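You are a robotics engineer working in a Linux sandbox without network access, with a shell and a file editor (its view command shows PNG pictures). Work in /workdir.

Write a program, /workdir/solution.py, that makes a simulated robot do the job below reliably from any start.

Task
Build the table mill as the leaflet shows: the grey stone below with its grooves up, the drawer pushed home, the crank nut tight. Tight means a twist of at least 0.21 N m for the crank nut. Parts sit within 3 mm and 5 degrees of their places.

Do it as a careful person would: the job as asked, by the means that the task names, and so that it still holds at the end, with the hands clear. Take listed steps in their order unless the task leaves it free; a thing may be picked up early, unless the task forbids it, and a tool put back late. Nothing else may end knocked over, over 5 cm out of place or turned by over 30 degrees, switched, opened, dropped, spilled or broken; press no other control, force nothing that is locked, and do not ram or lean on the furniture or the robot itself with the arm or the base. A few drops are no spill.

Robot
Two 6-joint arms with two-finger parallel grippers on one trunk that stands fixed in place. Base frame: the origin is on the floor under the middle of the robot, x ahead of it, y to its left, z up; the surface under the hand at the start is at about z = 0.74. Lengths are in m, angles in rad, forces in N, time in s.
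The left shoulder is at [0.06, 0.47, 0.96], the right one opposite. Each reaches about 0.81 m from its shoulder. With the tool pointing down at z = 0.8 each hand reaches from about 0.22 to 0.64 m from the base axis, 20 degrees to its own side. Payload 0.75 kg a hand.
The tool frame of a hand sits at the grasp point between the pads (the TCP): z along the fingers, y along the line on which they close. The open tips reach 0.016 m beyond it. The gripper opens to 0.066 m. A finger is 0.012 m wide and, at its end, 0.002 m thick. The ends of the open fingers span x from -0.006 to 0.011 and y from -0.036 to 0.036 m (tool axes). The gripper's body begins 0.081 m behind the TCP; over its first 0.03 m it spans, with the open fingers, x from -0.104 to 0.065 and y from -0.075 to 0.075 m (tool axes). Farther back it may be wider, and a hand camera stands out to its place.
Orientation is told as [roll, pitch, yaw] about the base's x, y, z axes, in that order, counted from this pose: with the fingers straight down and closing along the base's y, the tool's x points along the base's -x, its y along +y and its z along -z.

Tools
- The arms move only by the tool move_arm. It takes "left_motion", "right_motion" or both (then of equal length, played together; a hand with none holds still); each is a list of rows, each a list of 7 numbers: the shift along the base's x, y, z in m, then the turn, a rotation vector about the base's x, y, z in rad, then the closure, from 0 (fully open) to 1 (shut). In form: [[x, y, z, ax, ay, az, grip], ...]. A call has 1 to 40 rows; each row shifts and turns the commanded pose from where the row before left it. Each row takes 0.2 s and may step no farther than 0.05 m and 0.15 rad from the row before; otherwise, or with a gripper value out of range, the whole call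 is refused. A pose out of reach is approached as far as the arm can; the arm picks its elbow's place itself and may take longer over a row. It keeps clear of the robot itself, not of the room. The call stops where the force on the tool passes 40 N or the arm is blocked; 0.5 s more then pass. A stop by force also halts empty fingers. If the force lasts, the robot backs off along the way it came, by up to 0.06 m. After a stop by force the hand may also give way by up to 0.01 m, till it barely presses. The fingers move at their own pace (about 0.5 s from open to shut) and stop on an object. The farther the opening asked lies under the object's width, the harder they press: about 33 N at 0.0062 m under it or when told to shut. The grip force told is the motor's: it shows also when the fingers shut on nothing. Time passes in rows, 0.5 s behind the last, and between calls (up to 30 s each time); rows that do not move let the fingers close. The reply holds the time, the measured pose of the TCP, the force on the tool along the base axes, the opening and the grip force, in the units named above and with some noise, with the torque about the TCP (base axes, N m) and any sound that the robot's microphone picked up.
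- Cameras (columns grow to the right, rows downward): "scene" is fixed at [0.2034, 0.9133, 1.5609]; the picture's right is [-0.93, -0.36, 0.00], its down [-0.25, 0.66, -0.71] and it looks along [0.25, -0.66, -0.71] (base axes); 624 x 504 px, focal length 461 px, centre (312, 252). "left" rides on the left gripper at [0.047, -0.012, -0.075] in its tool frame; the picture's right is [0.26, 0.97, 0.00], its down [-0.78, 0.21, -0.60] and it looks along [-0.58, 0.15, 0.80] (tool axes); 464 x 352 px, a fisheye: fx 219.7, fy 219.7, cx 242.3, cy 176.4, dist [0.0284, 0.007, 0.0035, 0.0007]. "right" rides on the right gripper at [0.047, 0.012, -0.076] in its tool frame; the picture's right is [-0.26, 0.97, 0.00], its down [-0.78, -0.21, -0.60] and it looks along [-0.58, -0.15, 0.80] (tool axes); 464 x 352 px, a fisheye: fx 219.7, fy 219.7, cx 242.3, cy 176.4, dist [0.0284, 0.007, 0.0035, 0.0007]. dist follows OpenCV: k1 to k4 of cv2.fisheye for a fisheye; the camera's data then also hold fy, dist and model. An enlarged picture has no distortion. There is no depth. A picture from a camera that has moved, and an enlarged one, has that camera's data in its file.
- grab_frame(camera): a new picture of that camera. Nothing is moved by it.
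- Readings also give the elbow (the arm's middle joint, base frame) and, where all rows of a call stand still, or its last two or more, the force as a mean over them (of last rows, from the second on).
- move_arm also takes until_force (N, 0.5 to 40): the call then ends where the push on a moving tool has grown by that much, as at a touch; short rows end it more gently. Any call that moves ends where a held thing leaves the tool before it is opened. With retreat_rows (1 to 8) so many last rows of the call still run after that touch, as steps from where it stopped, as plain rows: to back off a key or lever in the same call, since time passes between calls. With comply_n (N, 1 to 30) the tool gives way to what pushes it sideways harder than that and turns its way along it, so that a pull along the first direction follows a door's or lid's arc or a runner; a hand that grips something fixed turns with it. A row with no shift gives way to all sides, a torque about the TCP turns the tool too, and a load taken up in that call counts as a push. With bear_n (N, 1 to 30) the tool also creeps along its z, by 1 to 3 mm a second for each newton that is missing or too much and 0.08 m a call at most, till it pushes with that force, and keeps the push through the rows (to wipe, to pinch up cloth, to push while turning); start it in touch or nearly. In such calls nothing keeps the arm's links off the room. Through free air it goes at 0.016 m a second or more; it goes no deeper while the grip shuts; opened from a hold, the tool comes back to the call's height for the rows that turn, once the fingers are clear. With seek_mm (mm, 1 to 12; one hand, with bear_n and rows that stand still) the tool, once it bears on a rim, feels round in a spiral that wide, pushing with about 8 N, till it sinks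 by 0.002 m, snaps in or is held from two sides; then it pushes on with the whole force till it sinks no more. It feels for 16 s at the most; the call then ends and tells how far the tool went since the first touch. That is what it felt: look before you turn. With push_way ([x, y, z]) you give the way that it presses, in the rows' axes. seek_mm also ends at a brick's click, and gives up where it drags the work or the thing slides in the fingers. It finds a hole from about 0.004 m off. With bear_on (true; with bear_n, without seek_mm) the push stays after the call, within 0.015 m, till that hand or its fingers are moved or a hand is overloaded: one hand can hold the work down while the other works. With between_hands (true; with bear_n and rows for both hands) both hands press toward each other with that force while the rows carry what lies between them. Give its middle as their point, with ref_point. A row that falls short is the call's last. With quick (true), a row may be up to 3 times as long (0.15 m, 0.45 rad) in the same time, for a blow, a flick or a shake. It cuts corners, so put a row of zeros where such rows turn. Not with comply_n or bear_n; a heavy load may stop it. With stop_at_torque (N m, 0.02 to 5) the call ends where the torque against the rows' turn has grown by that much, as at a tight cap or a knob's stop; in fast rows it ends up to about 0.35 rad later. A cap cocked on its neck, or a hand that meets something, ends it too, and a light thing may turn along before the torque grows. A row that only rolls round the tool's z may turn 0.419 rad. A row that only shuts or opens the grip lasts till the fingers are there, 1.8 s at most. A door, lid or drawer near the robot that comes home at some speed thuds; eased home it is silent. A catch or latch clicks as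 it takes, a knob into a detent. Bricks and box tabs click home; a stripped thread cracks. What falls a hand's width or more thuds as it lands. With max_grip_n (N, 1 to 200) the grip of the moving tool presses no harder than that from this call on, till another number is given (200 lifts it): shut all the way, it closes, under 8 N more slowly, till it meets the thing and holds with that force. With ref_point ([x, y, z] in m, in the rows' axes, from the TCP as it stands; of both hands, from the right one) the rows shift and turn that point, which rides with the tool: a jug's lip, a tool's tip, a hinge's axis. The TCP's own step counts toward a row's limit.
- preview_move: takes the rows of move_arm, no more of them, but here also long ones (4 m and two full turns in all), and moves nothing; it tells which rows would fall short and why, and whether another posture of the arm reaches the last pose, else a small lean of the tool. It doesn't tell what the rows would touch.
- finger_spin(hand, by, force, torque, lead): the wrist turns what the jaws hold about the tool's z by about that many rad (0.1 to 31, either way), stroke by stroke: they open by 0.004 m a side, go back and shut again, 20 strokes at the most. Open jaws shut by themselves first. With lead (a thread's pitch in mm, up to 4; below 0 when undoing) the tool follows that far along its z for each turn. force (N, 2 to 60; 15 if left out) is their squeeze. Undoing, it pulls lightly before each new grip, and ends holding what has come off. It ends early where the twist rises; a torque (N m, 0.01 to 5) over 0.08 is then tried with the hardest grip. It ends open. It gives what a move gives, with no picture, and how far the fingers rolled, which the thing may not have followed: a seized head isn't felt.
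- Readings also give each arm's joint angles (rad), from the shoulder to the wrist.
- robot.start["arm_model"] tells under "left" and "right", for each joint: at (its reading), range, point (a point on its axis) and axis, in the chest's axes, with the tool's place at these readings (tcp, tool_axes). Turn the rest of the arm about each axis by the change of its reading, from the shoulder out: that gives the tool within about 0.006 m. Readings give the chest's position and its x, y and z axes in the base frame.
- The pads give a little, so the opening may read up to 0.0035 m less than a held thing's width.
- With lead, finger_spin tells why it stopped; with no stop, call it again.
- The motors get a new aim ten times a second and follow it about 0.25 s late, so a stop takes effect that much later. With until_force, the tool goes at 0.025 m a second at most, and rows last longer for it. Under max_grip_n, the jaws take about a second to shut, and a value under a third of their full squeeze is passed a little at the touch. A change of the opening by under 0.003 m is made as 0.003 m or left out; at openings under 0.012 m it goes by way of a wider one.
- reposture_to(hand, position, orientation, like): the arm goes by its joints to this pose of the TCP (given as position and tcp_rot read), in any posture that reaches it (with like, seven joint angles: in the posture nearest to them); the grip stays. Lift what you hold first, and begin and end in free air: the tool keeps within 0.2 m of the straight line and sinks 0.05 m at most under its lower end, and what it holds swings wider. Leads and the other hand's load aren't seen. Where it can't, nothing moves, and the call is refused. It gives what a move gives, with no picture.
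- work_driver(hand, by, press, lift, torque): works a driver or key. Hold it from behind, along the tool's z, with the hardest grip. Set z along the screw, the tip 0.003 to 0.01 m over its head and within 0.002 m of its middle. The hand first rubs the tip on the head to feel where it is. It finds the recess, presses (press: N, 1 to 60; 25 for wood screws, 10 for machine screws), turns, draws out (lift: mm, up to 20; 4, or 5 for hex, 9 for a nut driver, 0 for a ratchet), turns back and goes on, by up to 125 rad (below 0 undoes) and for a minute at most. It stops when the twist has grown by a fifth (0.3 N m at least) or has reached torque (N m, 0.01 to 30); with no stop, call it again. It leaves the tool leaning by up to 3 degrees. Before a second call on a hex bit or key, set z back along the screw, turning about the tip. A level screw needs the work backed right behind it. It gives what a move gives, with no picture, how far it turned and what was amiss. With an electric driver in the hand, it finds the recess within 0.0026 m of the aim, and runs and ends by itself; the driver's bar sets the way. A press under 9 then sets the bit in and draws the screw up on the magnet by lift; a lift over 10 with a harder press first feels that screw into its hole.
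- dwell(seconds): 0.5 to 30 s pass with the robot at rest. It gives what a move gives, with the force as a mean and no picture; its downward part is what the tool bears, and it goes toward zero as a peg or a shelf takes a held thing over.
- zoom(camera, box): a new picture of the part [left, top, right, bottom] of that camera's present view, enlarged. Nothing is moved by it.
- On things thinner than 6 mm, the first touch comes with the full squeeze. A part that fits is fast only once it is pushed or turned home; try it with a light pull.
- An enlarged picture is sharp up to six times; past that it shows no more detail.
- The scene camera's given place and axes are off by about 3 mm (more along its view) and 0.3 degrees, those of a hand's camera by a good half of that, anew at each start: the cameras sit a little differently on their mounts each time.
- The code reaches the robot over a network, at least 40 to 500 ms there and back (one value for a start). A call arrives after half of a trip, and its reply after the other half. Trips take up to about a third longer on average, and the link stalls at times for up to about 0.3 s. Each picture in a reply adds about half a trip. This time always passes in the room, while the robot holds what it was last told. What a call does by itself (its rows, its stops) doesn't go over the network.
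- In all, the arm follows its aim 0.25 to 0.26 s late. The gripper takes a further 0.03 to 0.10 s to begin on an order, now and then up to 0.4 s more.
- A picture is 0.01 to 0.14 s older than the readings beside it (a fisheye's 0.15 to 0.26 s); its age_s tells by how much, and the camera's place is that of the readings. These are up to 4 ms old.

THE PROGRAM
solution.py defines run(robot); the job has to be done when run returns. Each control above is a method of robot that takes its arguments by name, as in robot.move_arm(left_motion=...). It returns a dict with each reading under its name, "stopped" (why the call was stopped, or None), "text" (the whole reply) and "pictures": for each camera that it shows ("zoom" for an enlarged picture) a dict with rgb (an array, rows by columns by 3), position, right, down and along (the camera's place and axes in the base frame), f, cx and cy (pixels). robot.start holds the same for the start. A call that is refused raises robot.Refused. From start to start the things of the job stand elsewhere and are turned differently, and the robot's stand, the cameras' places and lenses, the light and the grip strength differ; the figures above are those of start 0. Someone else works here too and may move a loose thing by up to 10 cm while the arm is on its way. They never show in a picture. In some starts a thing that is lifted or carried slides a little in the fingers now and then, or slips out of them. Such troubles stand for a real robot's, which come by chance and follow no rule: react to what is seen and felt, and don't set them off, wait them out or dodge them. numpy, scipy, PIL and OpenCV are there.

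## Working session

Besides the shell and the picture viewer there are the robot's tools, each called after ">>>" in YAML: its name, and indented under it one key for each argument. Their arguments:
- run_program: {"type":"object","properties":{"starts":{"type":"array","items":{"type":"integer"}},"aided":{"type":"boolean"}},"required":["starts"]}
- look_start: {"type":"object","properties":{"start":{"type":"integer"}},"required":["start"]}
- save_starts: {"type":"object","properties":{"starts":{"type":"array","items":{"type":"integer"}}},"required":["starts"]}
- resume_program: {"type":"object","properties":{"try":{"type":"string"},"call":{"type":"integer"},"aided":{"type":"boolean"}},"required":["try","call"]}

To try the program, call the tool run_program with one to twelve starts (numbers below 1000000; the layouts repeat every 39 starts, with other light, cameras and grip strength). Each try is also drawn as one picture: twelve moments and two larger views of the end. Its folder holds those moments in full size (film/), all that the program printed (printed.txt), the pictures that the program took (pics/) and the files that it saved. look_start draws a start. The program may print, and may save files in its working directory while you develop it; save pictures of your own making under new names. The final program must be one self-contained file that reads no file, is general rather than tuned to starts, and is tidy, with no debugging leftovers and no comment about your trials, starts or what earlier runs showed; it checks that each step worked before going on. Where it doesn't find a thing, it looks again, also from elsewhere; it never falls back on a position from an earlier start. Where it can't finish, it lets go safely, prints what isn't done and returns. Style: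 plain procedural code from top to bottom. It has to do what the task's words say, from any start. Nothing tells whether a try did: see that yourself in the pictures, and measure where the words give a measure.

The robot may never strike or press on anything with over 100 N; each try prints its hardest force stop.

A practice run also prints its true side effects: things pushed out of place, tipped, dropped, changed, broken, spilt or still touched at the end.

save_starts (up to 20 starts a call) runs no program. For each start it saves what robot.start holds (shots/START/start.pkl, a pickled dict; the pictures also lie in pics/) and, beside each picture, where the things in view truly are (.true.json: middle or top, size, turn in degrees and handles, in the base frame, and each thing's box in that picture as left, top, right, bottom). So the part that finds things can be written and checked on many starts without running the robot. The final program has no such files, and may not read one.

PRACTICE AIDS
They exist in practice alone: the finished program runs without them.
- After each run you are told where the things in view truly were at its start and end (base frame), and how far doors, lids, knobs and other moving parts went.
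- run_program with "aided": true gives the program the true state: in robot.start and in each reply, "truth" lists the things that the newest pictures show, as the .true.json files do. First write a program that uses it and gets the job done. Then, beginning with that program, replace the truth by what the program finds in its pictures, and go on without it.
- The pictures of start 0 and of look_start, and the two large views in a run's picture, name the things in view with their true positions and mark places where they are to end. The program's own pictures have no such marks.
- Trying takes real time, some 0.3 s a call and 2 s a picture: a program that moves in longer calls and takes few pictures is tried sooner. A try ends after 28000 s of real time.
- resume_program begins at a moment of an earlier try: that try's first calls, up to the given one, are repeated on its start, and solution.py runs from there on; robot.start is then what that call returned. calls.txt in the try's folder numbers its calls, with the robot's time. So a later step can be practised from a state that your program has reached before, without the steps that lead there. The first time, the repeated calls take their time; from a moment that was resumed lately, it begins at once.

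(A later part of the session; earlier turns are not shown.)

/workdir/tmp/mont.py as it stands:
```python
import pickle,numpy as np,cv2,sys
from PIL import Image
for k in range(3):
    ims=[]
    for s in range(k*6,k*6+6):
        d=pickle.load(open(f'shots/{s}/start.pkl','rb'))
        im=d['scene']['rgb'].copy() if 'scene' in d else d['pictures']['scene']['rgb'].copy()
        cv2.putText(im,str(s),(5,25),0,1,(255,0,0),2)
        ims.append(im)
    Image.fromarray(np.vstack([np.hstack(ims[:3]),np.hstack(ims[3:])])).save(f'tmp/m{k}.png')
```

```bash
cd /workdir && cat src/75_finish.py src/80_job.py
```

```text
# ---------------------------------------------------------------- the drawer and the nut

TIGHT = 0.34        # the twist that is put on the nut, N m; the task asks for 0.21
SWEEP = 44          # of one stroke on the nut, degrees
PAST_NUT = 0.038    # the opening at which the fingers swing back round the nut
PAST_KNOB = 0.026   # the opening at which they push the drawer
CRANK_PLAY = 0.06   # how far the crank may be turned from its place, rad; the task allows 0.087


def on_base(place, yaw=0):
    return PLACE['base'] @ pose(np.array(place) * MM, rot_z(yaw * DEG))


def seat_of(name):
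    return on_base(STEPS[name][0], -90 if name == 'crank' else 0)


def plan_push():
    """How a hand can push the drawer: home or, where there is little room before it, a part of the way.
    Returns the hand, the tool's pose at the first touch, the point of it that touches, and the length of the push."""
    hands, others, ahead = list(ARM), fixed_bodies('drawer'), PLACE['base'][:3, 0]
    front = apply(PLACE['drawer'], np.array([-25.2, 0, 20]) * MM)
    way = (on_base(DRAWER_HOME) - PLACE['drawer'])[:3, 3] @ ahead
    turns = [PLACE['base'][:3, :3] @ pointing(0, tilt, roll) for tilt in range(-8, 57, 8) for roll in (0, 180)]
    corners = [max(np.array([[-1.6, 0, 16], [8.5, 0, 16]]) * MM, key=lambda p: R @ p @ ahead) for R in turns]
    tools = np.array([pose(front - R @ p, R) for R, p in zip(turns, corners)])
    for share in (1, 0.6, 0.35):
        length = share * (way + 0.006)
        stages = [shifted(tools, along * ahead + up * UP)
                  for along, up in ((-0.015, 0.025), (-0.012, 0), (min(length, way), 0))]

        def check(h, k):
            room = min(gap(hand_bodies(T[k], PAST_KNOB), others, floor=True) for T in stages)
            return tightness(room - 1 * MM), (hands[h], tools[k], corners[k], length)

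        plan = cheapest(np.array([np.max([strain(hand, T) for T in stages], 0) for hand in hands]), check, 36)[1]
        if plan:
            return plan
    return None


def clear_runners():
    """Puts aside the part that lies nearest to the drawer."""
    name = min(set(loose()) - {'drawer'}, key=lambda n: gap(bodies_of([n]), bodies_of(['drawer']), 0.15))
    taking = plan_direct(name, PLACE[name], finishing(name, PLACE[name][None], 0.045))[1]
    if taking is None:
        raise Setback('no hand can get at the drawer to push it')
    take(name, taking, 0.045)
    put_away(taking['hand'])
    confirm(name, taking['hand'], ['scene'], lying_prior(name, PLACE[name]))


def push_drawer(hand, tool, corner, length):
    """Pushes the drawer with the fingertips on either side of its knob."""
    ahead = PLACE['base'][:3, 0]

    def tool_at(along, up=0.0):
        return shifted(tool, along * ahead + up * UP)

    make_room(OTHER[hand], posed_bodies(hand, [tool_at(-0.015, 0.025), tool_at(length)], PAST_KNOB))
    ARM[hand]['grip'] = 1 - PAST_KNOB / FULL_OPENING
    travel(hand, tool_at(-0.015, 0.025))
    calibrate(snap(hand))
    settle(hand, tool_at(-0.012), 2 * MM, corner, 4)
    slide(hand, tool_at(-0.004), 0.008, point=corner)
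    if length > 0.018:
        slide(hand, tool_at(length - 0.014), 0.008, 5, corner, 0.1)
    pushed = length - slide(hand, tool_at(length), 0.003, 2, corner, 0.1)
    way = (on_base(DRAWER_HOME) - PLACE['drawer'])[:3, 3] @ ahead
    PLACE['drawer'] = shifted(PLACE['drawer'], np.clip(pushed, 0, way) * ahead)
    slide(hand, tool_at(max(pushed - 0.035, -0.015), 0.018), 0.015, point=corner, askew=0.1)
    check_base()
    confirm('drawer', hand, [OTHER[hand], 'scene'], spread_of([4 * MM, 1 * MM, 0.5 * MM], 0.01))


def crank_turn():
    return heading((inv(seat_of('crank')) @ PLACE['crank'])[:3, 0])


def crank_is_off():
    return abs(crank_turn()) > CRANK_PLAY


def turn_crank():
    """Takes the crank by its handle and swings it round the stud into its place, unless the base turns with it."""
    base, prior = PLACE['base'], spread_of(1 * MM, [0.005, 0.005, 0.04])
    bound, exactly = finishing('crank', seat_of('crank')[None], 0)
    by_handle = {hand: np.where(grasps('crank')['G'][:, 0, 3] > 0.04, bound[hand], np.inf) for hand in ARM}
    taking = plan_direct('crank', PLACE['crank'], (by_handle, exactly))[1]
    if taking is None:
        raise Setback('no hand can get at the crank to turn it')
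    hand, turn = taking['hand'], crank_turn()
    tools = [T @ taking['G'] for T in (PLACE['crank'], seat_of('crank'))]
    make_room(OTHER[hand], posed_bodies(hand, tools + [shifted(T, taking['away']) for T in tools], taking['opening']))
    close_on('crank', taking, prior)
    ARM[hand]['held'] = None
    try:
        for angle in np.linspace(turn, 0, int(abs(turn) / 0.08) + 2)[1:]:
            PLACE['crank'] = seat_of('crank') @ pose(R=rot_z(angle))
            settle(hand, PLACE['crank'] @ inv(ARM[hand]['in_hand']), (2 if angle else 0.6) * MM, TIPS, 4)
            check_base()
            if abs(difference(PLACE['base'], base)[5]) > 0.015:
                raise Setback('the crank is stuck')
    finally:
        relax(hand, np.eye(6)[0])
        back_away(hand, taking['opening'], rot_z(crank_turn() - turn) @ taking['away'])
    confirm('crank', hand, ['scene'], prior)


def plan_strokes():
    """The hand, and its grasp on the nut, that can swing clockwise round the stud through a whole stroke."""
    hands, others, steps = list(ARM), fixed_bodies('nut'), range(SWEEP // 4 + 1)
    holds = np.array([[pose(14.5 * MM * UP, pointing(-az, tilt, roll)) @ pose([-2.5 * MM, 0, -12 * MM])
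                       for tilt in range(14, 39, 3) for roll in (0, 180)] for az in range(0, 360, 4)])
    tools, known = on_base(NUT_HOME) @ holds, {}

    def room(k, i):
        if (k, i) not in known:
            known[k, i] = gap(hand_bodies(tools[k, i], PAST_NUT), others)
        return known[k, i]

    def check(h, k, i):
        cost = 2 * tightness(min(room((k + step) % len(holds), i) for step in steps) - 1 * MM)
        if cost == np.inf:
            return cost, None
        more, away = way_out(hands[h], tools[k, i], PAST_NUT, (MESH['nut'], on_base(NUT_HOME)), others)
        return cost + more, (hands[h], holds[k, i], away)

    each = np.array([hold_costs(hand, 'nut', tools, 0.008) for hand in hands])
    plan = cheapest(np.max([np.roll(each, -step, 1) for step in steps], 0), check, 2000)[1]
    if plan is None:
        raise Setback('no hand has room to turn the nut')
    return plan


def tighten():
    """Runs the nut down its thread with a light grip, stroke by stroke, then turns it tight with a firm one.
    Returns whether it did: if the crank is seen to be turned from its place, the nut is left loose instead."""
    hand, G, away = plan_strokes()
    arm, point = ARM[hand], inv(G)[:3, 3]
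    leads = np.zeros((2, 6))    # by how much the motors' aim has to lead the joints at the two ends of a stroke

    def height():
        return (PLACE['nut'] - on_base(NUT_HOME))[2, 3]

    def tool_at(angle):
        return shifted(on_base(NUT_HOME, -angle), height() * UP) @ G

    def lead():
        return arm['aim'] - arm['slack'] - droop(hand, arm['q']) - arm['q']

    def shares(angle):
        return np.array([SWEEP - angle, angle]) / SWEEP

    def learn(angle):
        """Takes over a part of what the joints' friction can explain, and all the rest: a stop resets the aim."""
        change = lead() - shares(angle) @ leads
        play = np.clip(change, -1.5 * FRICTION, 1.5 * FRICTION)
        leads[:] += change - play + 0.4 * np.outer(shares(angle), play)

    def swing(end):
        """Turns the hand round the stud. Open, it goes higher on the way, to keep off the crank's handle."""
        start, free = -rotvec((tool_pose(hand) @ inv(tool_at(0)))[:3, :3])[2] / DEG, arm['grip'] < 1
        rises = np.array([0.6, 1, 1, 1, 1, 1, 0.5, 0]) * max(7 * MM - height(), 0) * free
        if free:
            learn(start)
        with suppress(Slip):
            follow(hand, [joints_for(hand, shifted(tool_at(angle), rise * UP)) + shares(angle) @ leads - lead()
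                          for angle, rise in zip(np.linspace(start, end, 9)[1:], rises)], 2)
        if free:
            learn(end)

    def twist_felt():
        return (arm['wrench'][3:] + np.cross((tool_pose(hand) - PLACE['nut'])[:3, 3], arm['wrench'][:3]))[2]

    def look():
        check_base()
        pics, stud = views('nut', hand), PLACE['crank'][:3, 3]
        turns = [twist(np.r_[0, 0, 0, angle * UP], stud) for angle in (-0.35, 0.35)]
        if not measure('nut', pics, spread_of([0.6 * MM, 0.6 * MM, 1 * MM], [0, 0, 0.25]), motions=turns):
            raise Setback('the nut is not to be made out on its stud')
        measure('crank', pics, spread_of([0.2 * MM, 0.2 * MM, 0], [0, 0, 0.06]), stud, motions=turns)

    def run_down():
        spare = 10
        for count in range(120):
            set_opening(hand, 0, max_grip_n=6)
            swing(SWEEP)
            RIG['friction'].append(twist_felt())
            set_opening(hand, PAST_NUT)
            swing(0)
            spare -= height() < 2 * MM
            if count % 4 == 0 or spare == 0:
                look()
            if spare == 0 or crank_is_off():
                return
        raise Setback('the nut does not run down its thread')

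    def wring(wanted):
        """One stroke with the hardest grip, which ends where that twist is felt. Returns whether it was."""
        set_opening(hand, 0, max_grip_n=200)
        twists = [0.0]
        for step in np.diff([joints_for(hand, tool_at(angle)) for angle in range(0, SWEEP + 1, 4)], axis=0):
            if np.mean(twists[-2:]) < wanted:
                with suppress(Slip):
                    follow(hand, [arm['q'] + step / 2, arm['q'] + step], 2)
                twists.append(twist_felt())
        set_opening(hand, PAST_NUT)
        return np.mean(twists[-2:]) >= wanted

    def turn_tight():
        for count in range(10):
            settle(hand, tool_at(0), 2.2 * MM, point)
            tight = wring(np.percentile(RIG['friction'], 25) + max(TIGHT - 0.02 * count, 0.26))
            check_base()
            swing(0)
            look()
            if tight or crank_is_off():
                return
        raise Setback('the nut does not get tight')

    def loosen():
        for _ in range(3):
            swing(SWEEP)
            set_opening(hand, 0, max_grip_n=200)
            swing(0)
            set_opening(hand, PAST_NUT)
            look()

    PLACE['nut'] = pose(PLACE['nut'][:3, 3], rot_z(heading(PLACE['nut'][:3, 0])))
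    busy = posed_bodies(hand, [tool_at(0), tool_at(SWEEP), shifted(tool_at(0), away)], PAST_NUT)
    make_room(OTHER[hand], busy)
    arm['grip'] = 1 - PAST_NUT / FULL_OPENING
    travel(hand, shifted(tool_at(0), away))
    try:
        look()
        for share in (0.9, 0.4):
            settle(hand, shifted(tool_at(0), share * away), 2.5 * MM, point, 3)
        look()
        slide(hand, tool_at(0), 0.007, point=point)
        settle(hand, tool_at(0), 1.2 * MM, point, 3)
        leads += lead()
        for stage in (run_down, turn_tight):
            if not crank_is_off():
                stage()
        tight = not crank_is_off()
        if not tight and height() < 2 * MM:
            loosen()
        return tight
    finally:
        set_opening(hand, PAST_NUT, max_grip_n=200)
        back_away(hand, PAST_NUT, away)


# ---------------------------------------------------------------- keeping track

LOOKS = [((0.34, 0.42, 0.96), 0, 0.1, 0), ((0.46, 0.44, 0.96), 0, 0.25, -1.3), ((0.50, 0.24, 0.97), -0.45, 0.45, 0),
         ((0.40, 0.12, 0.98), -1.3, 0.35, 0), ((0.33, 0.20, 0.98), -0.7, 0.0, 1.3)]


def look_round(hand):
    """Takes the hand over its half of the mat, and learns the errors of its camera and arm. Returns the pictures."""
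    side, arm, pics = 1 if hand == 'left' else -1, ARM[hand], []
    for k, (p, az, tilt, roll) in enumerate(LOOKS):
        arm['grip'] = 0.0 if k % 2 == 0 else 0.5
        R = rot_z(side * az) @ rot_y(-tilt) @ TOOL_DOWN @ rot_z(side * roll)
        travel(hand, pose(np.multiply(p, [1, side, 1]), R))
        pics.append((snap(hand), arm['width'], arm['q']))
    calibrate_mount(hand, [(pic, width) for pic, width, _ in pics])
    for pic, width, q in pics:
        arm['width'] = width
        take_reading(hand, chain(hand, q)[0])
        pic.update(T=lens_of(hand)['T'], robot=robot_in_view(hand))
        pic['sure'] = calibrate(pic)
    go_home(hand)
    return [with_areas(pic) for pic, _, _ in pics if pic['sure']]


def review(names, pics):
    """Measures the parts anew, and forgets the places of those that the pictures don't bear out."""
    for name in names:
        near = [pic for pic in pics if shows(pic, middle(name))]
        if near and not measure(name, near, lying_prior(name, PLACE[name]), enough=0):
            forget(name)


def look_down(centre):
    """Pictures of that square of the table from the nearer free hand, past its shut and its open fingers."""
    hand = min(ARM, key=lambda h: norm(ARM[h]['shoulder'] - centre) + bool(ARM[h]['held']))
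    T = plan_lookout(hand, grid(centre, 0.7 * TILE, 0.03), arm_bodies(OTHER[hand]), np.zeros(3), 0.9)
    vias = None if T is None or ARM[hand]['held'] else plan_way(hand, joints_for(hand, T))
    if vias is None:
        return []
    pass_through(hand, vias)
    pics = []
    for opening in (0.013, FULL_OPENING):
        set_opening(hand, opening)
        pics.append(snap(hand))
        calibrate(pics[-1])
    return [with_areas(pic) for pic in pics]


def search(pics):
    """Looks for the missing parts in the pictures, then square by square, also from nearby and for fallen ones."""
    doubtful = find_in(pics)
    last_seen = [RIG['lost'].get(name, PLACE['base'])[:3, 3] for name in missing()]
    for centre in sorted(tile_centres(), key=lambda c: min((norm(c - p) for p in last_seen), default=0)):
        if missing():
            pics = pics + look_down(centre)
            here = [dict(pic, areas=[area for area in pic['areas'] if norm(area[0] - centre) < TILE]) for pic in pics]
            here = [pic for pic in here if pic['areas']]
            doubtful += find_in(here, fallen=True)
    accept(doubtful, 0.28)


def survey():
    """Finds the base and all parts, and gets to know the cameras and arms."""
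    for hand, arm in ARM.items():
        choose_home(hand)
        follow(hand, np.linspace(arm['q'], joints_for(hand, arm['home']), 24)[1:])
    PLACE.clear()
    find_kit()
    tiles = scene_tiles()
    calibrate_scene(tiles)
    PLACE.update({f'leg{k + 1}': T for k, T in enumerate(leg_stands()[:4])}, spindle=PLACE['block'])
    found = find_in(tiles)
    pics = tiles + look_round('left') + look_round('right')
    found = [judged(name, T, pics) for merit, T, name in found if merit > 0.15]
    for _, _, name in found:
        PLACE.pop(name, None)
    accept(found)
    review(loose(), pics)
    search(pics)


def astray():
    """The mounted parts that the scene camera ought to see in their places, and doesn't. The crank can only turn."""
    pic = snap('scene', apply(PLACE['base'], [-0.02, -0.03, 0.1]), 0.19)
    fits = {name: align([pic], bodies_of([name]), all_but(name), middle(name), spread_of(1 * MM, 0.01), 0)
            for name in RIG['mounted'] if name != 'crank'}
    return [name for name, fit in fits.items()
            if fit['count'] >= 60 and fit['score'] < 0.25 and share_seen('scene', name) > 0.2]


def inspect():
    """Strikes off the mounted parts that are not to be seen in their places even with both arms out of the way."""
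    if astray():
        for hand in ARM:
            go_home(hand)
        find_base()
        for name in astray():
            RIG['mounted'].remove(name)
            forget(name)


def take_stock():
    """Gets the hands clear, and finds out anew what they hold and where everything is."""
    for hand, arm in ARM.items():
        if arm['held'] and arm['width'] < SHUT:
            forget(arm['held'])
            arm['held'] = None
        for _ in range(4):
            if gap(load_bodies(hand, arm['q']), fixed_bodies(arm['held']), 0.02, True) < 0.015:
                lift(hand, 0.025)
        if not arm['held']:
            go_home(hand)
    find_base()
    inspect()
    for hand, arm in ARM.items():
        if arm['held']:
            try:
                check_hold(hand, ['scene'])
            except Setback:
                put_away(hand)
                go_home(hand)
    tiles = scene_tiles()
    review([name for name in loose() if share_seen('scene', name) > 0.5], tiles)
    search(tiles)


def all_in_place():
    """Whether the loose parts that the scene camera sees still lie where they did."""
    pics = [snap('scene', apply(PLACE['mat'], [-0.05, y, 0]), 0.27) for y in (-0.27, 0.27)]
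    for name in loose():
        near = [pic for pic in pics if pic and shows(pic, middle(name))]
        if near and share_seen('scene', name) > 0.7:
            prior = lying_prior(name, PLACE[name])
            if (fitted(name, PLACE[name], near, prior, middle(name), 0)[0] < 0.45
                    and not measure(name, views(name, None, ['scene']), prior)):
                return False
    return True


# ---------------------------------------------------------------- the job

def sits(name, seat, share=0.75):
    """Whether the part is at that seat, to this share of the 3 mm and 5 degrees that the task allows."""
    centre = MESH[kind(name)]['centre']
    off = difference(PLACE[name] @ pose(centre), seat @ pose(centre))
    fold = FOLD[kind(name)]
    yaw = 0 if fold == ROUND else wrap(heading((inv(seat) @ PLACE[name])[:3, 0]), 2 * np.pi / fold)
    yaw *= 1.4 if name == 'crank' else 1    # some play is kept for the work on the nut
    return norm(off[:3] * [1, 1, 0.7]) < share * 3 * MM and np.hypot(yaw, lean(PLACE[name])) < share * 5 * DEG


def is_set(name, share=0.75):
    """Whether the part has been set in its place: the drawer anywhere on its runners, the nut on its stud."""
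    if name not in PLACE or holder(name):
        return False
    off = (inv(seat_of(name)) @ PLACE[name])[:3, 3]
    if name == 'nut':
        return norm(off[:2]) < 2.5 * MM and off[2] < 3.5 * MM and lean(PLACE['nut']) < 0.1
    if name == 'drawer':
        return -0.01 < off[0] < 0.08 and sits(name, seat_of(name) @ pose([off[0], 0, 0]), 1.2)
    return sits(name, seat_of(name), share)


def bearer_offset(name, seat):
    """How far aside of the seat the tips stand over which the part has to go."""
    if name not in BEARERS:
        return 0
    things, height = BEARERS[name]
    return (np.mean([apply(PLACE[thing], height * MM * UP) for thing in things], 0) - seat[:3, 3]) * [1, 1, 0]


def mount(name):
    """Gets the part onto its seat, by way of the other hand or of a stop on the mat if need be."""
    clear, entry = np.array(STEPS[name][1:]) * MM
    if not all_in_place():
        take_stock()
    tries = 0
    for move in range(12):
        if name not in PLACE:
            raise Setback(f'the {kind(name)} is not to be found')
        seat, hand = seat_of(name), holder(name)
        seats, rise = seat @ twins(name), clear + 0.02
        if hand is None:
            if is_set(name, 0.7 + 0.1 * tries + 0.1 * RIG['whim']):
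                return
            taking = plan_fetching(name, seats, rise)[1]
            if taking is None:
                del PLACE[name]
                raise Setback(f'no hand can get at the {kind(name)}')
            take(name, taking, max(0.045, rise * (norm((PLACE[name] - seat)[:2, 3]) < 0.02)))
            continue
        cost, plan = plan_setting(hand, name, seats, rise)
        other, passing = plan_passing(hand, name, finishing(name, seats, rise)) if cost > 12 else (np.inf, None)
        other += 1 + move
        if other < cost and 'taking' in passing:
            hand_over(hand, passing)
        elif other < cost:
            set_down(hand, passing, *[dict(leg=15, spindle=25).get(kind(name), 5) * MM] * 2)
        elif plan:
            set_down(hand, plan, clear, entry, bearer_offset(name, seat))
            tries += not holder(name)
            check_base()
        else:
            put_away(hand)
            raise Setback(f'the {kind(name)} had to be laid down again')
    raise Setback(f'the {kind(name)} does not come to sit right')


def fit_drawer():
    if not is_set('drawer'):
        mount('drawer')
    for tries in range(6):
        plan = plan_push()
        push_drawer(*plan) if plan else clear_runners()
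        if sits('drawer', on_base(DRAWER_HOME), 0.7 + 0.04 * tries):
            return
    raise Setback('the drawer does not go home')


def undone():
    return [name for name in STEPS if name not in RIG['mounted']] + ([] if RIG['tight'] else ['tightening'])


def next_step():
    """Does the first of the leaflet's steps that is still to be done, and looks the mill over."""
    name = undone()[0]
    for hand, arm in ARM.items():
        if arm['held'] not in (None, name):
            put_away(hand)
    if name == 'tightening':
        RIG['tight'] = tighten()
        if not RIG['tight']:
            turn_crank()
        for hand in ARM:
            go_home(hand)
    else:
        fit_drawer() if name == 'drawer' else mount(name)
        RIG['mounted'].append(name)
    inspect()


def persist(step):
    """Tries a step until it works, taking stock after each setback. Returns whether it did."""
    for attempt in range(9):
        RIG['whim'] = 0.5 * attempt
        try:
            if attempt and step is not survey:
                take_stock()
            if undone():
                step()
            return True
        except (Setback, RIG['robot'].Refused) as setback:
            print(f'Trying anew: {setback}.')
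    return False


def run(robot):
    connect(robot)
    for step in [survey] + [next_step] * (len(STEPS) + 8):
        if not undone() or not persist(step):
            break
    for hand, arm in ARM.items():
        with suppress(Setback, robot.Refused):
            if arm['held']:
                put_away(hand)
            go_home(hand)
    print('Not done: ' + ', '.join(undone()) + '.' if undone() else 'The mill is built and its nut is tight.')
```

>>> run_program:
  starts: [205,206,207,208,209,210,211,212,213,214]
  aided: false

```text
start 205: the program ran to its end; ended at 2449 s after 1602 calls; force stops 0; side effects: none; picture: runs/054_start205/film.png
truly, at the start (base frame, m): flour drawer middle [0.327, -0.091, 0.768], turned -67.0 degrees; bed stone middle [0.636, 0.319, 0.763], turned 82.0 degrees; mill spindle middle [0.35, 0.52, 0.784], turned -90.0 degrees; iron rynd middle [0.288, 0.111, 0.759], turned -28.0 degrees; runner stone middle [0.415, 0.335, 0.767], turned -90.0 degrees; stone case middle [0.544, 0.535, 0.789], turned 105.0 degrees; brass damsel middle [0.443, 0.414, 0.779], turned 44.0 degrees; turned leg middle [0.35, -0.165, 0.817], turned -90.0 degrees; turned leg middle [0.35, -0.215, 0.817], turned -90.0 degrees; turned leg middle [0.35, -0.265, 0.817], turned -90.0 degrees; turned leg middle [0.35, -0.315, 0.817], turned -90.0 degrees; hopper frame middle [0.5, -0.326, 0.758], turned 99.0 degrees; mill hopper middle [0.605, -0.159, 0.788], turned -167.0 degrees; hopper lid middle [0.455, -0.075, 0.767], turned -90.0 degrees; crank handle middle [0.309, 0.44, 0.775], turned 107.0 degrees; crank nut middle [0.36, 0.025, 0.761], turned -90.0 degrees
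truly, at the end (base frame, m): flour drawer middle [0.466, 0.154, 0.776], turned -90.0 degrees; runner stone middle [0.525, 0.156, 0.853], turned 31.0 degrees; stone case middle [0.523, 0.156, 0.849], turned 0.0 degrees; brass damsel middle [0.525, 0.154, 0.877], turned 104.0 degrees; turned leg middle [0.592, 0.086, 0.862], turned -31.0 degrees; turned leg middle [0.592, 0.223, 0.862], turned -104.0 degrees; turned leg middle [0.456, 0.224, 0.862], turned -110.0 degrees; turned leg middle [0.456, 0.087, 0.862], turned 30.0 degrees; hopper frame middle [0.524, 0.154, 0.918], turned 89.0 degrees; mill hopper middle [0.523, 0.154, 0.946], turned -90.0 degrees; hopper lid middle [0.523, 0.155, 0.99], turned -90.0 degrees; crank handle middle [0.524, 0.007, 0.841], turned -92.0 degrees; crank nut middle [0.524, 0.015, 0.841], turned -78.0 degrees
The mill is built and its nut is tight.

start 206: the program ran to its end; ended at 3252 s after 1989 calls; force stops 4, the hardest at 40 N; side effects: none; picture: runs/054_start206/film.png
truly, at the start (base frame, m): flour drawer middle [0.353, -0.488, 0.768], turned 180.0 degrees; bed stone middle [0.585, 0.18, 0.764], turned 46.0 degrees; mill spindle middle [0.4, 0.37, 0.784], turned -90.0 degrees; iron rynd middle [0.454, 0.416, 0.759], turned 2.0 degrees; runner stone middle [0.443, 0.25, 0.767], turned 178.0 degrees; stone case middle [0.593, 0.366, 0.789], turned 31.0 degrees; brass damsel middle [0.388, 0.423, 0.779], turned 3.0 degrees; turned leg middle [0.4, -0.315, 0.817], turned -90.0 degrees; turned leg middle [0.4, -0.365, 0.817], turned -90.0 degrees; turned leg middle [0.4, -0.415, 0.817], turned -90.0 degrees; turned leg middle [0.4, -0.465, 0.817], turned -90.0 degrees; hopper frame middle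 [0.592, -0.448, 0.758], turned -144.0 degrees; mill hopper middle [0.615, -0.255, 0.788], turned -90.0 degrees; hopper lid middle [0.481, -0.254, 0.767], turned -12.0 degrees; crank handle middle [0.335, 0.215, 0.775], turned -95.0 degrees; crank nut middle [0.41, -0.125, 0.761], turned -90.0 degrees
truly, at the end (base frame, m): flour drawer middle [0.517, 0.005, 0.776], turned -90.0 degrees; runner stone middle [0.576, 0.004, 0.853], turned -96.0 degrees; stone case middle [0.575, 0.005, 0.849], turned 89.0 degrees; brass damsel middle [0.574, 0.004, 0.877], turned 123.0 degrees; turned leg middle [0.642, -0.063, 0.862], turned 3.0 degrees; turned leg middle [0.642, 0.073, 0.862], turned 0.0 degrees; turned leg middle [0.507, 0.074, 0.862], turned 29.0 degrees; turned leg middle [0.506, -0.063, 0.862], turned -145.0 degrees; hopper frame middle [0.574, 0.005, 0.918], turned -90.0 degrees; mill hopper middle [0.574, 0.006, 0.946], turned -91.0 degrees; hopper lid middle [0.574, 0.006, 0.99], turned 89.0 degrees; crank handle middle [0.574, -0.143, 0.841], turned -89.0 degrees; crank nut middle [0.575, -0.135, 0.841], turned -128.0 degrees
Trying anew: the left arm stopped in row 3 (left hand): the force on the tool passed its limit at 40 N (the readings are from after the stop).
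Trying anew: the left arm stopped in row 3 (left hand): the force on the tool passed its limit at 40 N (the readings are from after the stop).
Trying anew: the left arm stopped in row 2 (left hand): the force on the tool passed its limit at 40 N (the readings are from after the stop).
Trying anew: the left arm stopped in row 6 (left hand): the force on the tool passed its limit at 40 N (the readings are from after the stop).
The mill is built and its nut is tight.

start 207: the program ran to its end; ended at 2287 s after 1457 calls; force stops 0; side effects: none; picture: runs/054_start207/film.png
truly, at the start (base frame, m): flour drawer middle [0.348, -0.08, 0.768], turned -90.0 degrees; bed stone middle [0.595, 0.325, 0.764], turned 50.0 degrees; mill spindle middle [0.35, 0.52, 0.784], turned -90.0 degrees; iron rynd middle [0.274, 0.109, 0.757], turned -178.0 degrees; runner stone middle [0.428, 0.383, 0.767], turned 27.0 degrees; stone case middle [0.534, 0.553, 0.789], turned -4.0 degrees; brass damsel middle [0.334, 0.226, 0.779], turned -76.0 degrees; turned leg middle [0.35, -0.165, 0.817], turned -90.0 degrees; turned leg middle [0.35, -0.215, 0.817], turned -90.0 degrees; turned leg middle [0.35, -0.265, 0.817], turned -90.0 degrees; turned leg middle [0.35, -0.315, 0.817], turned -90.0 degrees; hopper frame middle [0.459, -0.32, 0.758], turned 175.0 degrees; mill hopper middle [0.625, -0.166, 0.788], turned 76.0 degrees; hopper lid middle [0.455, -0.075, 0.767], turned -90.0 degrees; crank handle middle [0.39, 0.576, 0.775], turned -24.0 degrees; crank nut middle [0.36, 0.025, 0.761], turned -90.0 degrees
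truly, at the end (base frame, m): flour drawer middle [0.467, 0.153, 0.776], turned -90.0 degrees; runner stone middle [0.525, 0.153, 0.853], turned -93.0 degrees; stone case middle [0.525, 0.154, 0.849], turned 0.0 degrees; brass damsel middle [0.526, 0.153, 0.877], turned 26.0 degrees; turned leg middle [0.593, 0.085, 0.862], turned -61.0 degrees; turned leg middle [0.594, 0.222, 0.862], turned -106.0 degrees; turned leg middle [0.457, 0.222, 0.862], turned -5.0 degrees; turned leg middle [0.457, 0.086, 0.862], turned -150.0 degrees; hopper frame middle [0.525, 0.154, 0.918], turned -91.0 degrees; mill hopper middle [0.526, 0.154, 0.946], turned -90.0 degrees; hopper lid middle [0.527, 0.153, 0.99], turned -90.0 degrees; crank handle middle [0.525, 0.005, 0.841], turned -89.0 degrees; crank nut middle [0.524, 0.014, 0.841], turned -137.0 degrees
The mill is built and its nut is tight.

start 208: the program ran to its end; ended at 2573 s after 1503 calls; force stops 0; side effects: none; picture: runs/054_start208/film.png
truly, at the start (base frame, m): flour drawer middle [0.289, -0.066, 0.768], turned -159.0 degrees; bed stone middle [0.56, 0.335, 0.764], turned -90.0 degrees; mill spindle middle [0.35, 0.52, 0.784], turned -90.0 degrees; iron rynd middle [0.407, 0.565, 0.759], turned -21.0 degrees; runner stone middle [0.429, 0.341, 0.767], turned -157.0 degrees; stone case middle [0.592, 0.59, 0.785], turned 155.0 degrees; brass damsel middle [0.294, 0.539, 0.779], turned -161.0 degrees; turned leg middle [0.35, -0.165, 0.817], turned -90.0 degrees; turned leg middle [0.35, -0.215, 0.817], turned -90.0 degrees; turned leg middle [0.35, -0.265, 0.817], turned -90.0 degrees; turned leg middle [0.35, -0.315, 0.817], turned -90.0 degrees; hopper frame middle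 [0.543, -0.3, 0.758], turned -145.0 degrees; mill hopper middle [0.623, -0.099, 0.788], turned 12.0 degrees; hopper lid middle [0.455, -0.075, 0.767], turned -90.0 degrees; crank handle middle [0.305, 0.304, 0.775], turned -85.0 degrees; crank nut middle [0.36, 0.025, 0.761], turned -90.0 degrees
truly, at the end (base frame, m): flour drawer middle [0.467, 0.154, 0.776], turned -91.0 degrees; runner stone middle [0.525, 0.155, 0.853], turned -51.0 degrees; stone case middle [0.524, 0.155, 0.849], turned 88.0 degrees; brass damsel middle [0.524, 0.155, 0.877], turned 16.0 degrees; turned leg middle [0.593, 0.087, 0.862], turned -30.0 degrees; turned leg middle [0.593, 0.223, 0.862], turned -104.0 degrees; turned leg middle [0.457, 0.223, 0.862], turned 32.0 degrees; turned leg middle [0.457, 0.087, 0.862], turned -150.0 degrees; hopper frame middle [0.525, 0.155, 0.918], turned -90.0 degrees; mill hopper middle [0.524, 0.155, 0.946], turned 180.0 degrees; hopper lid middle [0.524, 0.156, 0.99], turned -90.0 degrees; crank handle middle [0.524, 0.007, 0.841], turned -91.0 degrees; crank nut middle [0.525, 0.015, 0.841], turned -137.0 degrees
The mill is built and its nut is tight.

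start 209: the program ran to its end; ended at 2755 s after 1808 calls; force stops 0; side effects: none; picture: runs/054_start209/film.png
truly, at the start (base frame, m): flour drawer middle [0.408, -0.184, 0.768], turned 174.0 degrees; bed stone middle [0.56, 0.335, 0.764], turned -90.0 degrees; mill spindle middle [0.35, 0.52, 0.784], turned -90.0 degrees; iron rynd middle [0.314, 0.27, 0.759], turned -137.0 degrees; runner stone middle [0.442, 0.34, 0.767], turned 83.0 degrees; stone case middle [0.553, 0.564, 0.789], turned 135.0 degrees; brass damsel middle [0.334, 0.614, 0.749], turned 164.0 degrees; turned leg middle [0.35, -0.165, 0.817], turned -90.0 degrees; turned leg middle [0.35, -0.215, 0.817], turned -90.0 degrees; turned leg middle [0.35, -0.265, 0.817], turned -90.0 degrees; turned leg middle [0.35, -0.315, 0.817], turned -90.0 degrees; hopper frame middle [0.516, -0.326, 0.758], turned -97.0 degrees; mill hopper middle [0.565, -0.105, 0.788], turned -90.0 degrees; hopper lid middle [0.455, -0.075, 0.767], turned -90.0 degrees; crank handle middle [0.296, 0.086, 0.775], turned 105.0 degrees; crank nut middle [0.36, 0.025, 0.761], turned -90.0 degrees
truly, at the end (base frame, m): flour drawer middle [0.466, 0.155, 0.776], turned -90.0 degrees; runner stone middle [0.523, 0.154, 0.853], turned -15.0 degrees; stone case middle [0.524, 0.155, 0.849], turned 45.0 degrees; brass damsel middle [0.523, 0.155, 0.877], turned 85.0 degrees; turned leg middle [0.591, 0.086, 0.862], turned -30.0 degrees; turned leg middle [0.592, 0.222, 0.862], turned -105.0 degrees; turned leg middle [0.456, 0.223, 0.862], turned -120.0 degrees; turned leg middle [0.455, 0.086, 0.862], turned 30.0 degrees; hopper frame middle [0.524, 0.155, 0.918], turned -90.0 degrees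; mill hopper middle [0.523, 0.154, 0.946], turned 0.0 degrees; hopper lid middle [0.523, 0.154, 0.99], turned -90.0 degrees; crank handle middle [0.523, 0.005, 0.841], turned -91.0 degrees; crank nut middle [0.523, 0.014, 0.841], turned -135.0 degrees
Trying anew: the left arm stopped in row 4 (left hand): the held thing left the tool.
The mill is built and its nut is tight.

start 210: the program ran to its end; ended at 2293 s after 1501 calls; force stops 0; side effects: none; picture: runs/054_start210/film.png
truly, at the start (base frame, m): flour drawer middle [0.3, -0.097, 0.768], turned 93.0 degrees; bed stone middle [0.588, 0.335, 0.764], turned 99.0 degrees; mill spindle middle [0.35, 0.52, 0.784], turned -90.0 degrees; iron rynd middle [0.459, 0.362, 0.759], turned 112.0 degrees; runner stone middle [0.347, 0.335, 0.767], turned 90.0 degrees; stone case middle [0.569, 0.526, 0.789], turned 166.0 degrees; brass damsel middle [0.287, 0.462, 0.779], turned -44.0 degrees; turned leg middle [0.35, -0.165, 0.817], turned -90.0 degrees; turned leg middle [0.35, -0.215, 0.817], turned -90.0 degrees; turned leg middle [0.35, -0.265, 0.817], turned -90.0 degrees; turned leg middle [0.35, -0.315, 0.817], turned -90.0 degrees; hopper frame middle [0.572, -0.324, 0.758], turned -110.0 degrees; mill hopper middle [0.619, -0.119, 0.788], turned -178.0 degrees; hopper lid middle [0.483, -0.145, 0.767], turned 13.0 degrees; crank handle middle [0.377, 0.595, 0.772], turned 47.0 degrees; crank nut middle [0.36, 0.025, 0.761], turned -90.0 degrees
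truly, at the end (base frame, m): flour drawer middle [0.467, 0.153, 0.776], turned -90.0 degrees; runner stone middle [0.523, 0.154, 0.853], turned -149.0 degrees; stone case middle [0.524, 0.155, 0.849], turned 179.0 degrees; turned leg middle [0.592, 0.086, 0.862], turned -30.0 degrees; turned leg middle [0.594, 0.221, 0.862], turned -106.0 degrees; turned leg middle [0.458, 0.222, 0.862], turned -121.0 degrees; turned leg middle [0.457, 0.087, 0.862], turned -154.0 degrees; hopper frame middle [0.525, 0.155, 0.918], turned -90.0 degrees; mill hopper middle [0.525, 0.155, 0.946], turned 0.0 degrees; hopper lid middle [0.525, 0.154, 0.99], turned 90.0 degrees; crank handle middle [0.524, 0.005, 0.841], turned -91.0 degrees; crank nut middle [0.524, 0.014, 0.841], turned -133.0 degrees
The mill is built and its nut is tight.

start 211: the program ran to its end; ended at 2740 s after 1528 calls; force stops 0; side effects: none; picture: runs/054_start211/film.png
truly, at the start (base frame, m): flour drawer middle [0.334, -0.146, 0.768], turned -40.0 degrees; bed stone middle [0.607, 0.3, 0.764], turned -160.0 degrees; mill spindle middle [0.35, 0.47, 0.784], turned -90.0 degrees; iron rynd middle [0.422, 0.386, 0.759], turned -92.0 degrees; runner stone middle [0.415, 0.285, 0.767], turned -90.0 degrees; stone case middle [0.578, 0.47, 0.789], turned 164.0 degrees; brass damsel middle [0.46, 0.453, 0.779], turned 164.0 degrees; turned leg middle [0.35, -0.215, 0.817], turned -90.0 degrees; turned leg middle [0.35, -0.265, 0.817], turned -90.0 degrees; turned leg middle [0.35, -0.315, 0.817], turned -90.0 degrees; turned leg middle [0.35, -0.365, 0.817], turned -90.0 degrees; hopper frame middle [0.582, -0.386, 0.758], turned -92.0 degrees; mill hopper middle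 [0.608, -0.195, 0.788], turned 138.0 degrees; hopper lid middle [0.455, -0.125, 0.767], turned -90.0 degrees; crank handle middle [0.297, 0.17, 0.775], turned 55.0 degrees; crank nut middle [0.36, -0.025, 0.761], turned -90.0 degrees
truly, at the end (base frame, m): flour drawer middle [0.466, 0.103, 0.776], turned -90.0 degrees; runner stone middle [0.525, 0.105, 0.853], turned -15.0 degrees; stone case middle [0.525, 0.106, 0.849], turned 135.0 degrees; brass damsel middle [0.524, 0.105, 0.877], turned -166.0 degrees; turned leg middle [0.592, 0.172, 0.862], turned -90.0 degrees; turned leg middle [0.457, 0.173, 0.862], turned 29.0 degrees; turned leg middle [0.456, 0.037, 0.862], turned -136.0 degrees; hopper frame middle [0.524, 0.105, 0.918], turned 90.0 degrees; mill hopper middle [0.524, 0.104, 0.946], turned -91.0 degrees; hopper lid middle [0.525, 0.103, 0.99], turned -1.0 degrees; crank handle middle [0.524, -0.044, 0.841], turned -92.0 degrees; crank nut middle [0.524, -0.035, 0.841], turned -134.0 degrees
Trying anew: the lid is not where it should be.
The mill is built and its nut is tight.

start 212: the program ran to its end; ended at 2618 s after 1492 calls; force stops 0; side effects: none; picture: runs/054_start212/film.png
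truly, at the start (base frame, m): flour drawer middle [0.304, -0.052, 0.768], turned 141.0 degrees; bed stone middle [0.622, 0.35, 0.764], turned -2.0 degrees; mill spindle middle [0.35, 0.52, 0.784], turned -90.0 degrees; iron rynd middle [0.432, 0.57, 0.759], turned -136.0 degrees; runner stone middle [0.415, 0.335, 0.767], turned -90.0 degrees; stone case middle [0.564, 0.553, 0.789], turned 13.0 degrees; brass damsel middle [0.453, 0.503, 0.779], turned -86.0 degrees; turned leg middle [0.35, -0.165, 0.817], turned -90.0 degrees; turned leg middle [0.35, -0.215, 0.817], turned -90.0 degrees; turned leg middle [0.35, -0.265, 0.817], turned -90.0 degrees; turned leg middle [0.35, -0.315, 0.817], turned -90.0 degrees; hopper frame middle [0.52, -0.34, 0.758], turned -36.0 degrees; mill hopper middle [0.598, -0.104, 0.788], turned -159.0 degrees; hopper lid middle [0.455, -0.075, 0.767], turned -90.0 degrees; crank handle middle [0.302, 0.555, 0.775], turned 83.0 degrees; crank nut middle [0.36, 0.025, 0.761], turned -90.0 degrees
truly, at the end (base frame, m): flour drawer middle [0.467, 0.153, 0.776], turned -90.0 degrees; runner stone middle [0.526, 0.155, 0.853], turned -31.0 degrees; stone case middle [0.525, 0.154, 0.849], turned -1.0 degrees; brass damsel middle [0.525, 0.155, 0.877], turned -54.0 degrees; turned leg middle [0.593, 0.222, 0.862], turned -90.0 degrees; turned leg middle [0.458, 0.222, 0.862], turned -134.0 degrees; turned leg middle [0.456, 0.086, 0.862], turned 164.0 degrees; hopper frame middle [0.525, 0.154, 0.918], turned 90.0 degrees; mill hopper middle [0.525, 0.154, 0.946], turned -90.0 degrees; hopper lid middle [0.525, 0.155, 0.99], turned -90.0 degrees; crank handle middle [0.525, 0.006, 0.841], turned -91.0 degrees; crank nut middle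 [0.524, 0.014, 0.841], turned -137.0 degrees
Trying anew: the runner is not where it should be.
The mill is built and its nut is tight.

start 213: the program ran to its end; ended at 2350 s after 1500 calls; force stops 0; side effects: none; picture: runs/054_start213/film.png
truly, at the start (base frame, m): flour drawer middle [0.304, -0.061, 0.768], turned 83.0 degrees; bed stone middle [0.612, 0.328, 0.764], turned -15.0 degrees; mill spindle middle [0.35, 0.52, 0.784], turned -90.0 degrees; iron rynd middle [0.307, 0.437, 0.759], turned -107.0 degrees; runner stone middle [0.415, 0.335, 0.767], turned -90.0 degrees; stone case middle [0.53, 0.524, 0.789], turned -157.0 degrees; brass damsel middle [0.281, 0.262, 0.779], turned 91.0 degrees; turned leg middle [0.35, -0.165, 0.817], turned -90.0 degrees; turned leg middle [0.35, -0.215, 0.817], turned -90.0 degrees; turned leg middle [0.35, -0.265, 0.817], turned -90.0 degrees; turned leg middle [0.35, -0.315, 0.817], turned -90.0 degrees; hopper frame middle [0.495, -0.269, 0.758], turned -99.0 degrees; mill hopper middle [0.565, -0.105, 0.788], turned -90.0 degrees; hopper lid middle [0.455, -0.075, 0.767], turned -90.0 degrees; crank handle middle [0.297, 0.11, 0.775], turned 60.0 degrees; crank nut middle [0.36, 0.025, 0.761], turned -90.0 degrees
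truly, at the end (base frame, m): flour drawer middle [0.467, 0.154, 0.776], turned -90.0 degrees; runner stone middle [0.525, 0.154, 0.853], turned 0.0 degrees; stone case middle [0.525, 0.154, 0.849], turned -135.0 degrees; turned leg middle [0.593, 0.086, 0.862], turned -45.0 degrees; turned leg middle [0.594, 0.222, 0.862], turned -98.0 degrees; turned leg middle [0.458, 0.223, 0.862], turned -5.0 degrees; turned leg middle [0.457, 0.087, 0.862], turned 28.0 degrees; hopper frame middle [0.526, 0.154, 0.918], turned -90.0 degrees; mill hopper middle [0.526, 0.155, 0.946], turned 90.0 degrees; hopper lid middle [0.526, 0.155, 0.99], turned -91.0 degrees; crank handle middle [0.524, 0.006, 0.841], turned -90.0 degrees; crank nut middle [0.524, 0.015, 0.841], turned -135.0 degrees
Trying anew: the hopper is not where it should be.
The mill is built and its nut is tight.

start 214: the program ran to its end; ended at 1923 s after 1418 calls; force stops 0; side effects: none; picture: runs/054_start214/film.png
truly, at the start (base frame, m): flour drawer middle [0.348, -0.08, 0.768], turned -90.0 degrees; bed stone middle [0.575, 0.355, 0.764], turned 158.0 degrees; mill spindle middle [0.35, 0.52, 0.784], turned -90.0 degrees; iron rynd middle [0.31, 0.176, 0.759], turned -5.0 degrees; runner stone middle [0.415, 0.335, 0.767], turned -90.0 degrees; stone case middle [0.545, 0.495, 0.789], turned -90.0 degrees; brass damsel middle [0.532, 0.614, 0.749], turned 179.0 degrees; turned leg middle [0.35, -0.165, 0.817], turned -90.0 degrees; turned leg middle [0.35, -0.215, 0.817], turned -90.0 degrees; turned leg middle [0.35, -0.265, 0.817], turned -90.0 degrees; turned leg middle [0.35, -0.315, 0.817], turned -90.0 degrees; hopper frame middle [0.523, -0.29, 0.758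], turned 53.0 degrees; mill hopper middle [0.62, -0.096, 0.788], turned -1.0 degrees; hopper lid middle [0.455, -0.075, 0.767], turned -90.0 degrees; crank handle middle [0.287, 0.499, 0.775], turned 101.0 degrees; crank nut middle [0.36, 0.025, 0.761], turned -90.0 degrees
truly, at the end (base frame, m): flour drawer middle [0.466, 0.153, 0.776], turned -91.0 degrees; runner stone middle [0.525, 0.153, 0.853], turned -14.0 degrees; stone case middle [0.524, 0.153, 0.849], turned -91.0 degrees; brass damsel middle [0.525, 0.153, 0.877], turned -66.0 degrees; turned leg middle [0.592, 0.085, 0.862], turned -44.0 degrees; turned leg middle [0.593, 0.221, 0.862], turned -89.0 degrees; turned leg middle [0.458, 0.222, 0.862], turned -119.0 degrees; turned leg middle [0.455, 0.086, 0.862], turned -168.0 degrees; hopper frame middle [0.525, 0.153, 0.918], turned 89.0 degrees; mill hopper middle [0.524, 0.153, 0.946], turned 90.0 degrees; hopper lid middle [0.524, 0.152, 0.99], turned -90.0 degrees; crank handle middle [0.522, 0.004, 0.841], turned -91.0 degrees; crank nut middle [0.523, 0.014, 0.841], turned -136.0 degrees
The mill is built and its nut is tight.
```

View /workdir/runs/054_start210/film.png

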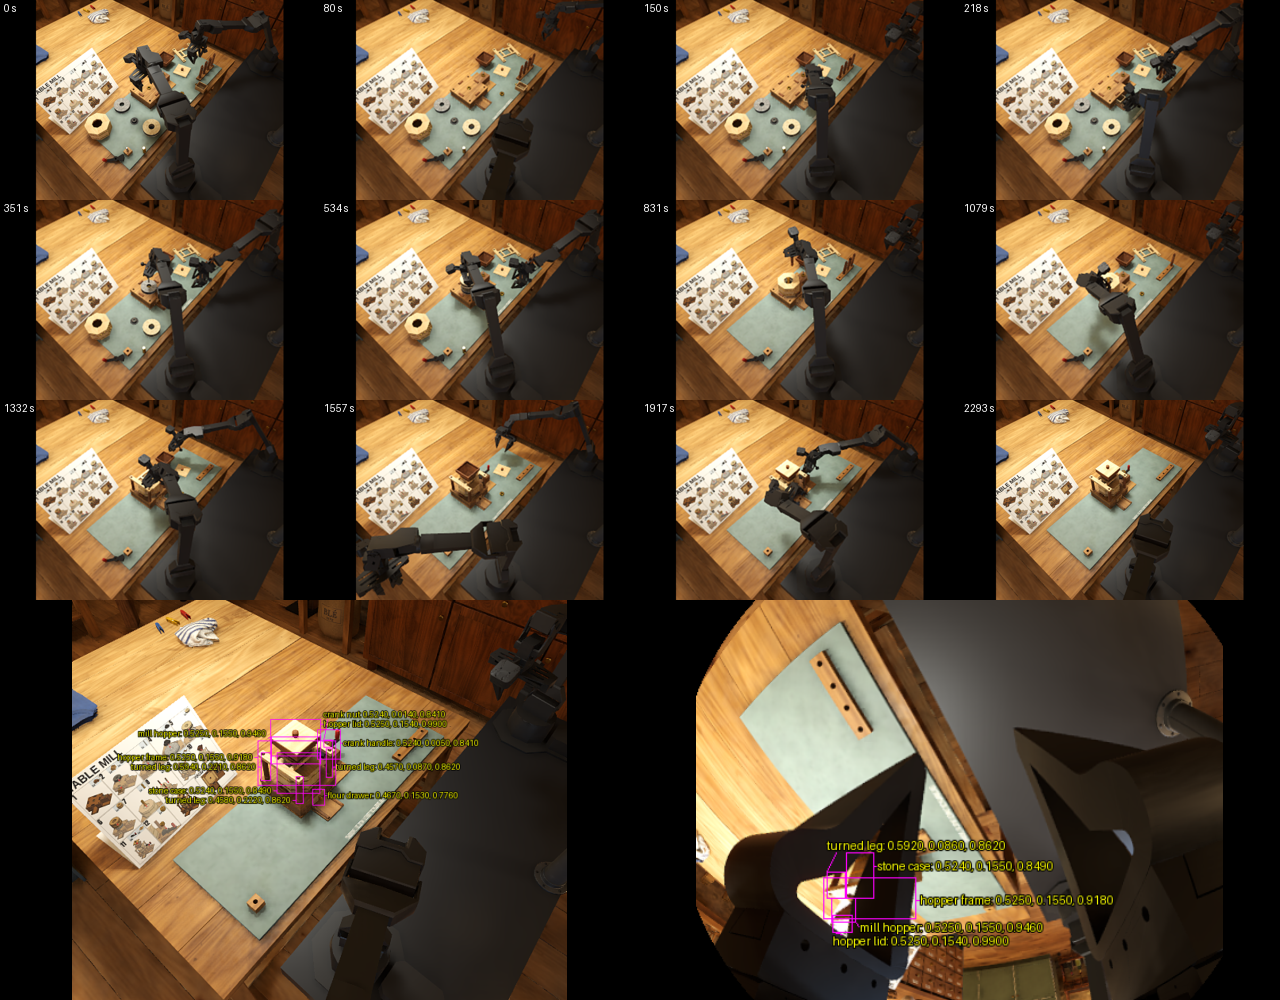

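```bash
cd /workdir && ls runs/054_start210 runs/054_start210/film; ls runs/054_start210/pics | tail -5; ls runs/054_start210/pics | wc -l; tail -3 runs/054_start210/calls.txt | cut -c1-400; df -h /workdir | tail -1; cp solution.py tmp/solution_054.py
```

```text
runs/054_start210:
calls.txt
film
film.png
pics
printed.txt
solution.py

runs/054_start210/film:
00_0s.png
01_80s.png
02_150s.png
03_218s.png
04_351s.png
05_534s.png
06_831s.png
07_1079s.png
08_1332s.png
09_1557s.png
10_1917s.png
11_2293s.png
988_right.png
998_right.json
998_right.png
999_zoom.json
999_zoom.png
1002
1499 2289.8 s zoom
1500 2291.7 s move_arm
1501 2293.0 s move_arm
/dev/vda        252G   18G   64G  22% /
```

```bash
cd /workdir && cat dev/mont.py; for s in 210 213 211 212; do echo $s; ls runs/054_start$s/pics | grep png | sort -n | tail -12 | tr '\n' ' '; echo; done; cat runs/054_start210/pics/999_zoom.json | cut -c1-600; awk '$2>800 && $2<1150 && /zoom/' runs/054_start210/calls.txt | tr '\n' ';'
```

```text
import sys,cv2,numpy as np,glob
# usage: mont.py cols width files...
cols=int(sys.argv[1]); W=int(sys.argv[2]); fs=sys.argv[3:]
ims=[cv2.imread(f) for f in fs]; w=W//cols
ims=[cv2.resize(i,(w,int(i.shape[0]*w/i.shape[1])),interpolation=cv2.INTER_AREA) for i in ims]
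for i,f in zip(ims,fs): cv2.putText(i,f.split('/')[-1][:-4],(4,14),0,0.45,(0,255,255),1)
h=max(i.shape[0] for i in ims); out=np.zeros((h*((len(ims)+cols-1)//cols),w*cols,3),np.uint8)
for k,i in enumerate(ims): out[k//cols*h:k//cols*h+i.shape[0],k%cols*w:k%cols*w+w]=i
cv2.imwrite('/workdir/tmp/a.png',out)
210
1493_zoom.png 1494_right.png 1511_zoom.png 1512_right.png 1529_zoom.png 1530_right.png 1540_zoom.png 1541_right.png 1551_zoom.png 1553_zoom.png 1554_right.png 1563_zoom.png 
213
1494_zoom.png 1495_right.png 1512_zoom.png 1513_right.png 1531_zoom.png 1532_right.png 1541_zoom.png 1542_right.png 1553_zoom.png 1555_zoom.png 1556_right.png 1566_zoom.png 
211
1523_right.png 1540_zoom.png 1541_right.png 1550_zoom.png 1551_right.png 1566_zoom.png 1568_zoom.png 1569_right.png 1585_zoom.png 1587_zoom.png 1588_right.png 1598_zoom.png 
212
1486_zoom.png 1487_right.png 1504_zoom.png 1505_right.png 1523_zoom.png 1524_right.png 1533_zoom.png 1534_right.png 1545_zoom.png 1547_zoom.png 1548_right.png 1558_zoom.png 
{"position": [-0.0191, 0.7073, 1.7657], "right": [-0.7704, -0.6375, 0.0], "down": [-0.5186, 0.6267, -0.5817], "along": [0.3708, -0.4482, -0.8134], "f": 2893.1, "cx": 247.0, "cy": 911.4, "age_s": 0.107}
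563 839.4 s zoom;564 839.8 s zoom;569 844.7 s zoom;570 845.1 s zoom;578 853.1 s zoom;582 856.4 s zoom;591 866.9 s zoom;592 867.4 s zoom;593 867.9 s zoom;594 868.4 s zoom;595 869.0 s zoom;596 869.4 s zoom;620 916.4 s zoom;625 921.5 s zoom;633 929.8 s zoom;638 934.8 s zoom;646 943.4 s zoom;650 946.6 s zoom;659 957.4 s zoom;660 957.8 s zoom;661 958.2 s zoom;662 958.8 s zoom;663 959.2 s zoom;666 971.4 s zoom;680 989.5 s zoom;684 999.6 s zoom;685 1000.0 s zoom;690 1006.0 s zoom;691 1006.5 s zoom;697 1013.8 s zoom;698 1014.2 s zoom;703 1019.9 s zoom;704 1020.2 s zoom;709 1025.9 s zoom;710 1026.3 s zoom;720 1039.0 s zoom;721 1039.4 s zoom;743 1085.3 s zoom;744 1085.7 s zoom;748 1090.9 s zoom;758 1102.2 s zoom;763 1107.9 s zoom;773 1119.2 s zoom;778 1124.3 s zoom;787 1135.4 s zoom;788 1135.8 s zoom;789 1136.3 s zoom;790 1136.9 s zoom;791 1137.3 s zoom;794 1144.6 s zoom;
```

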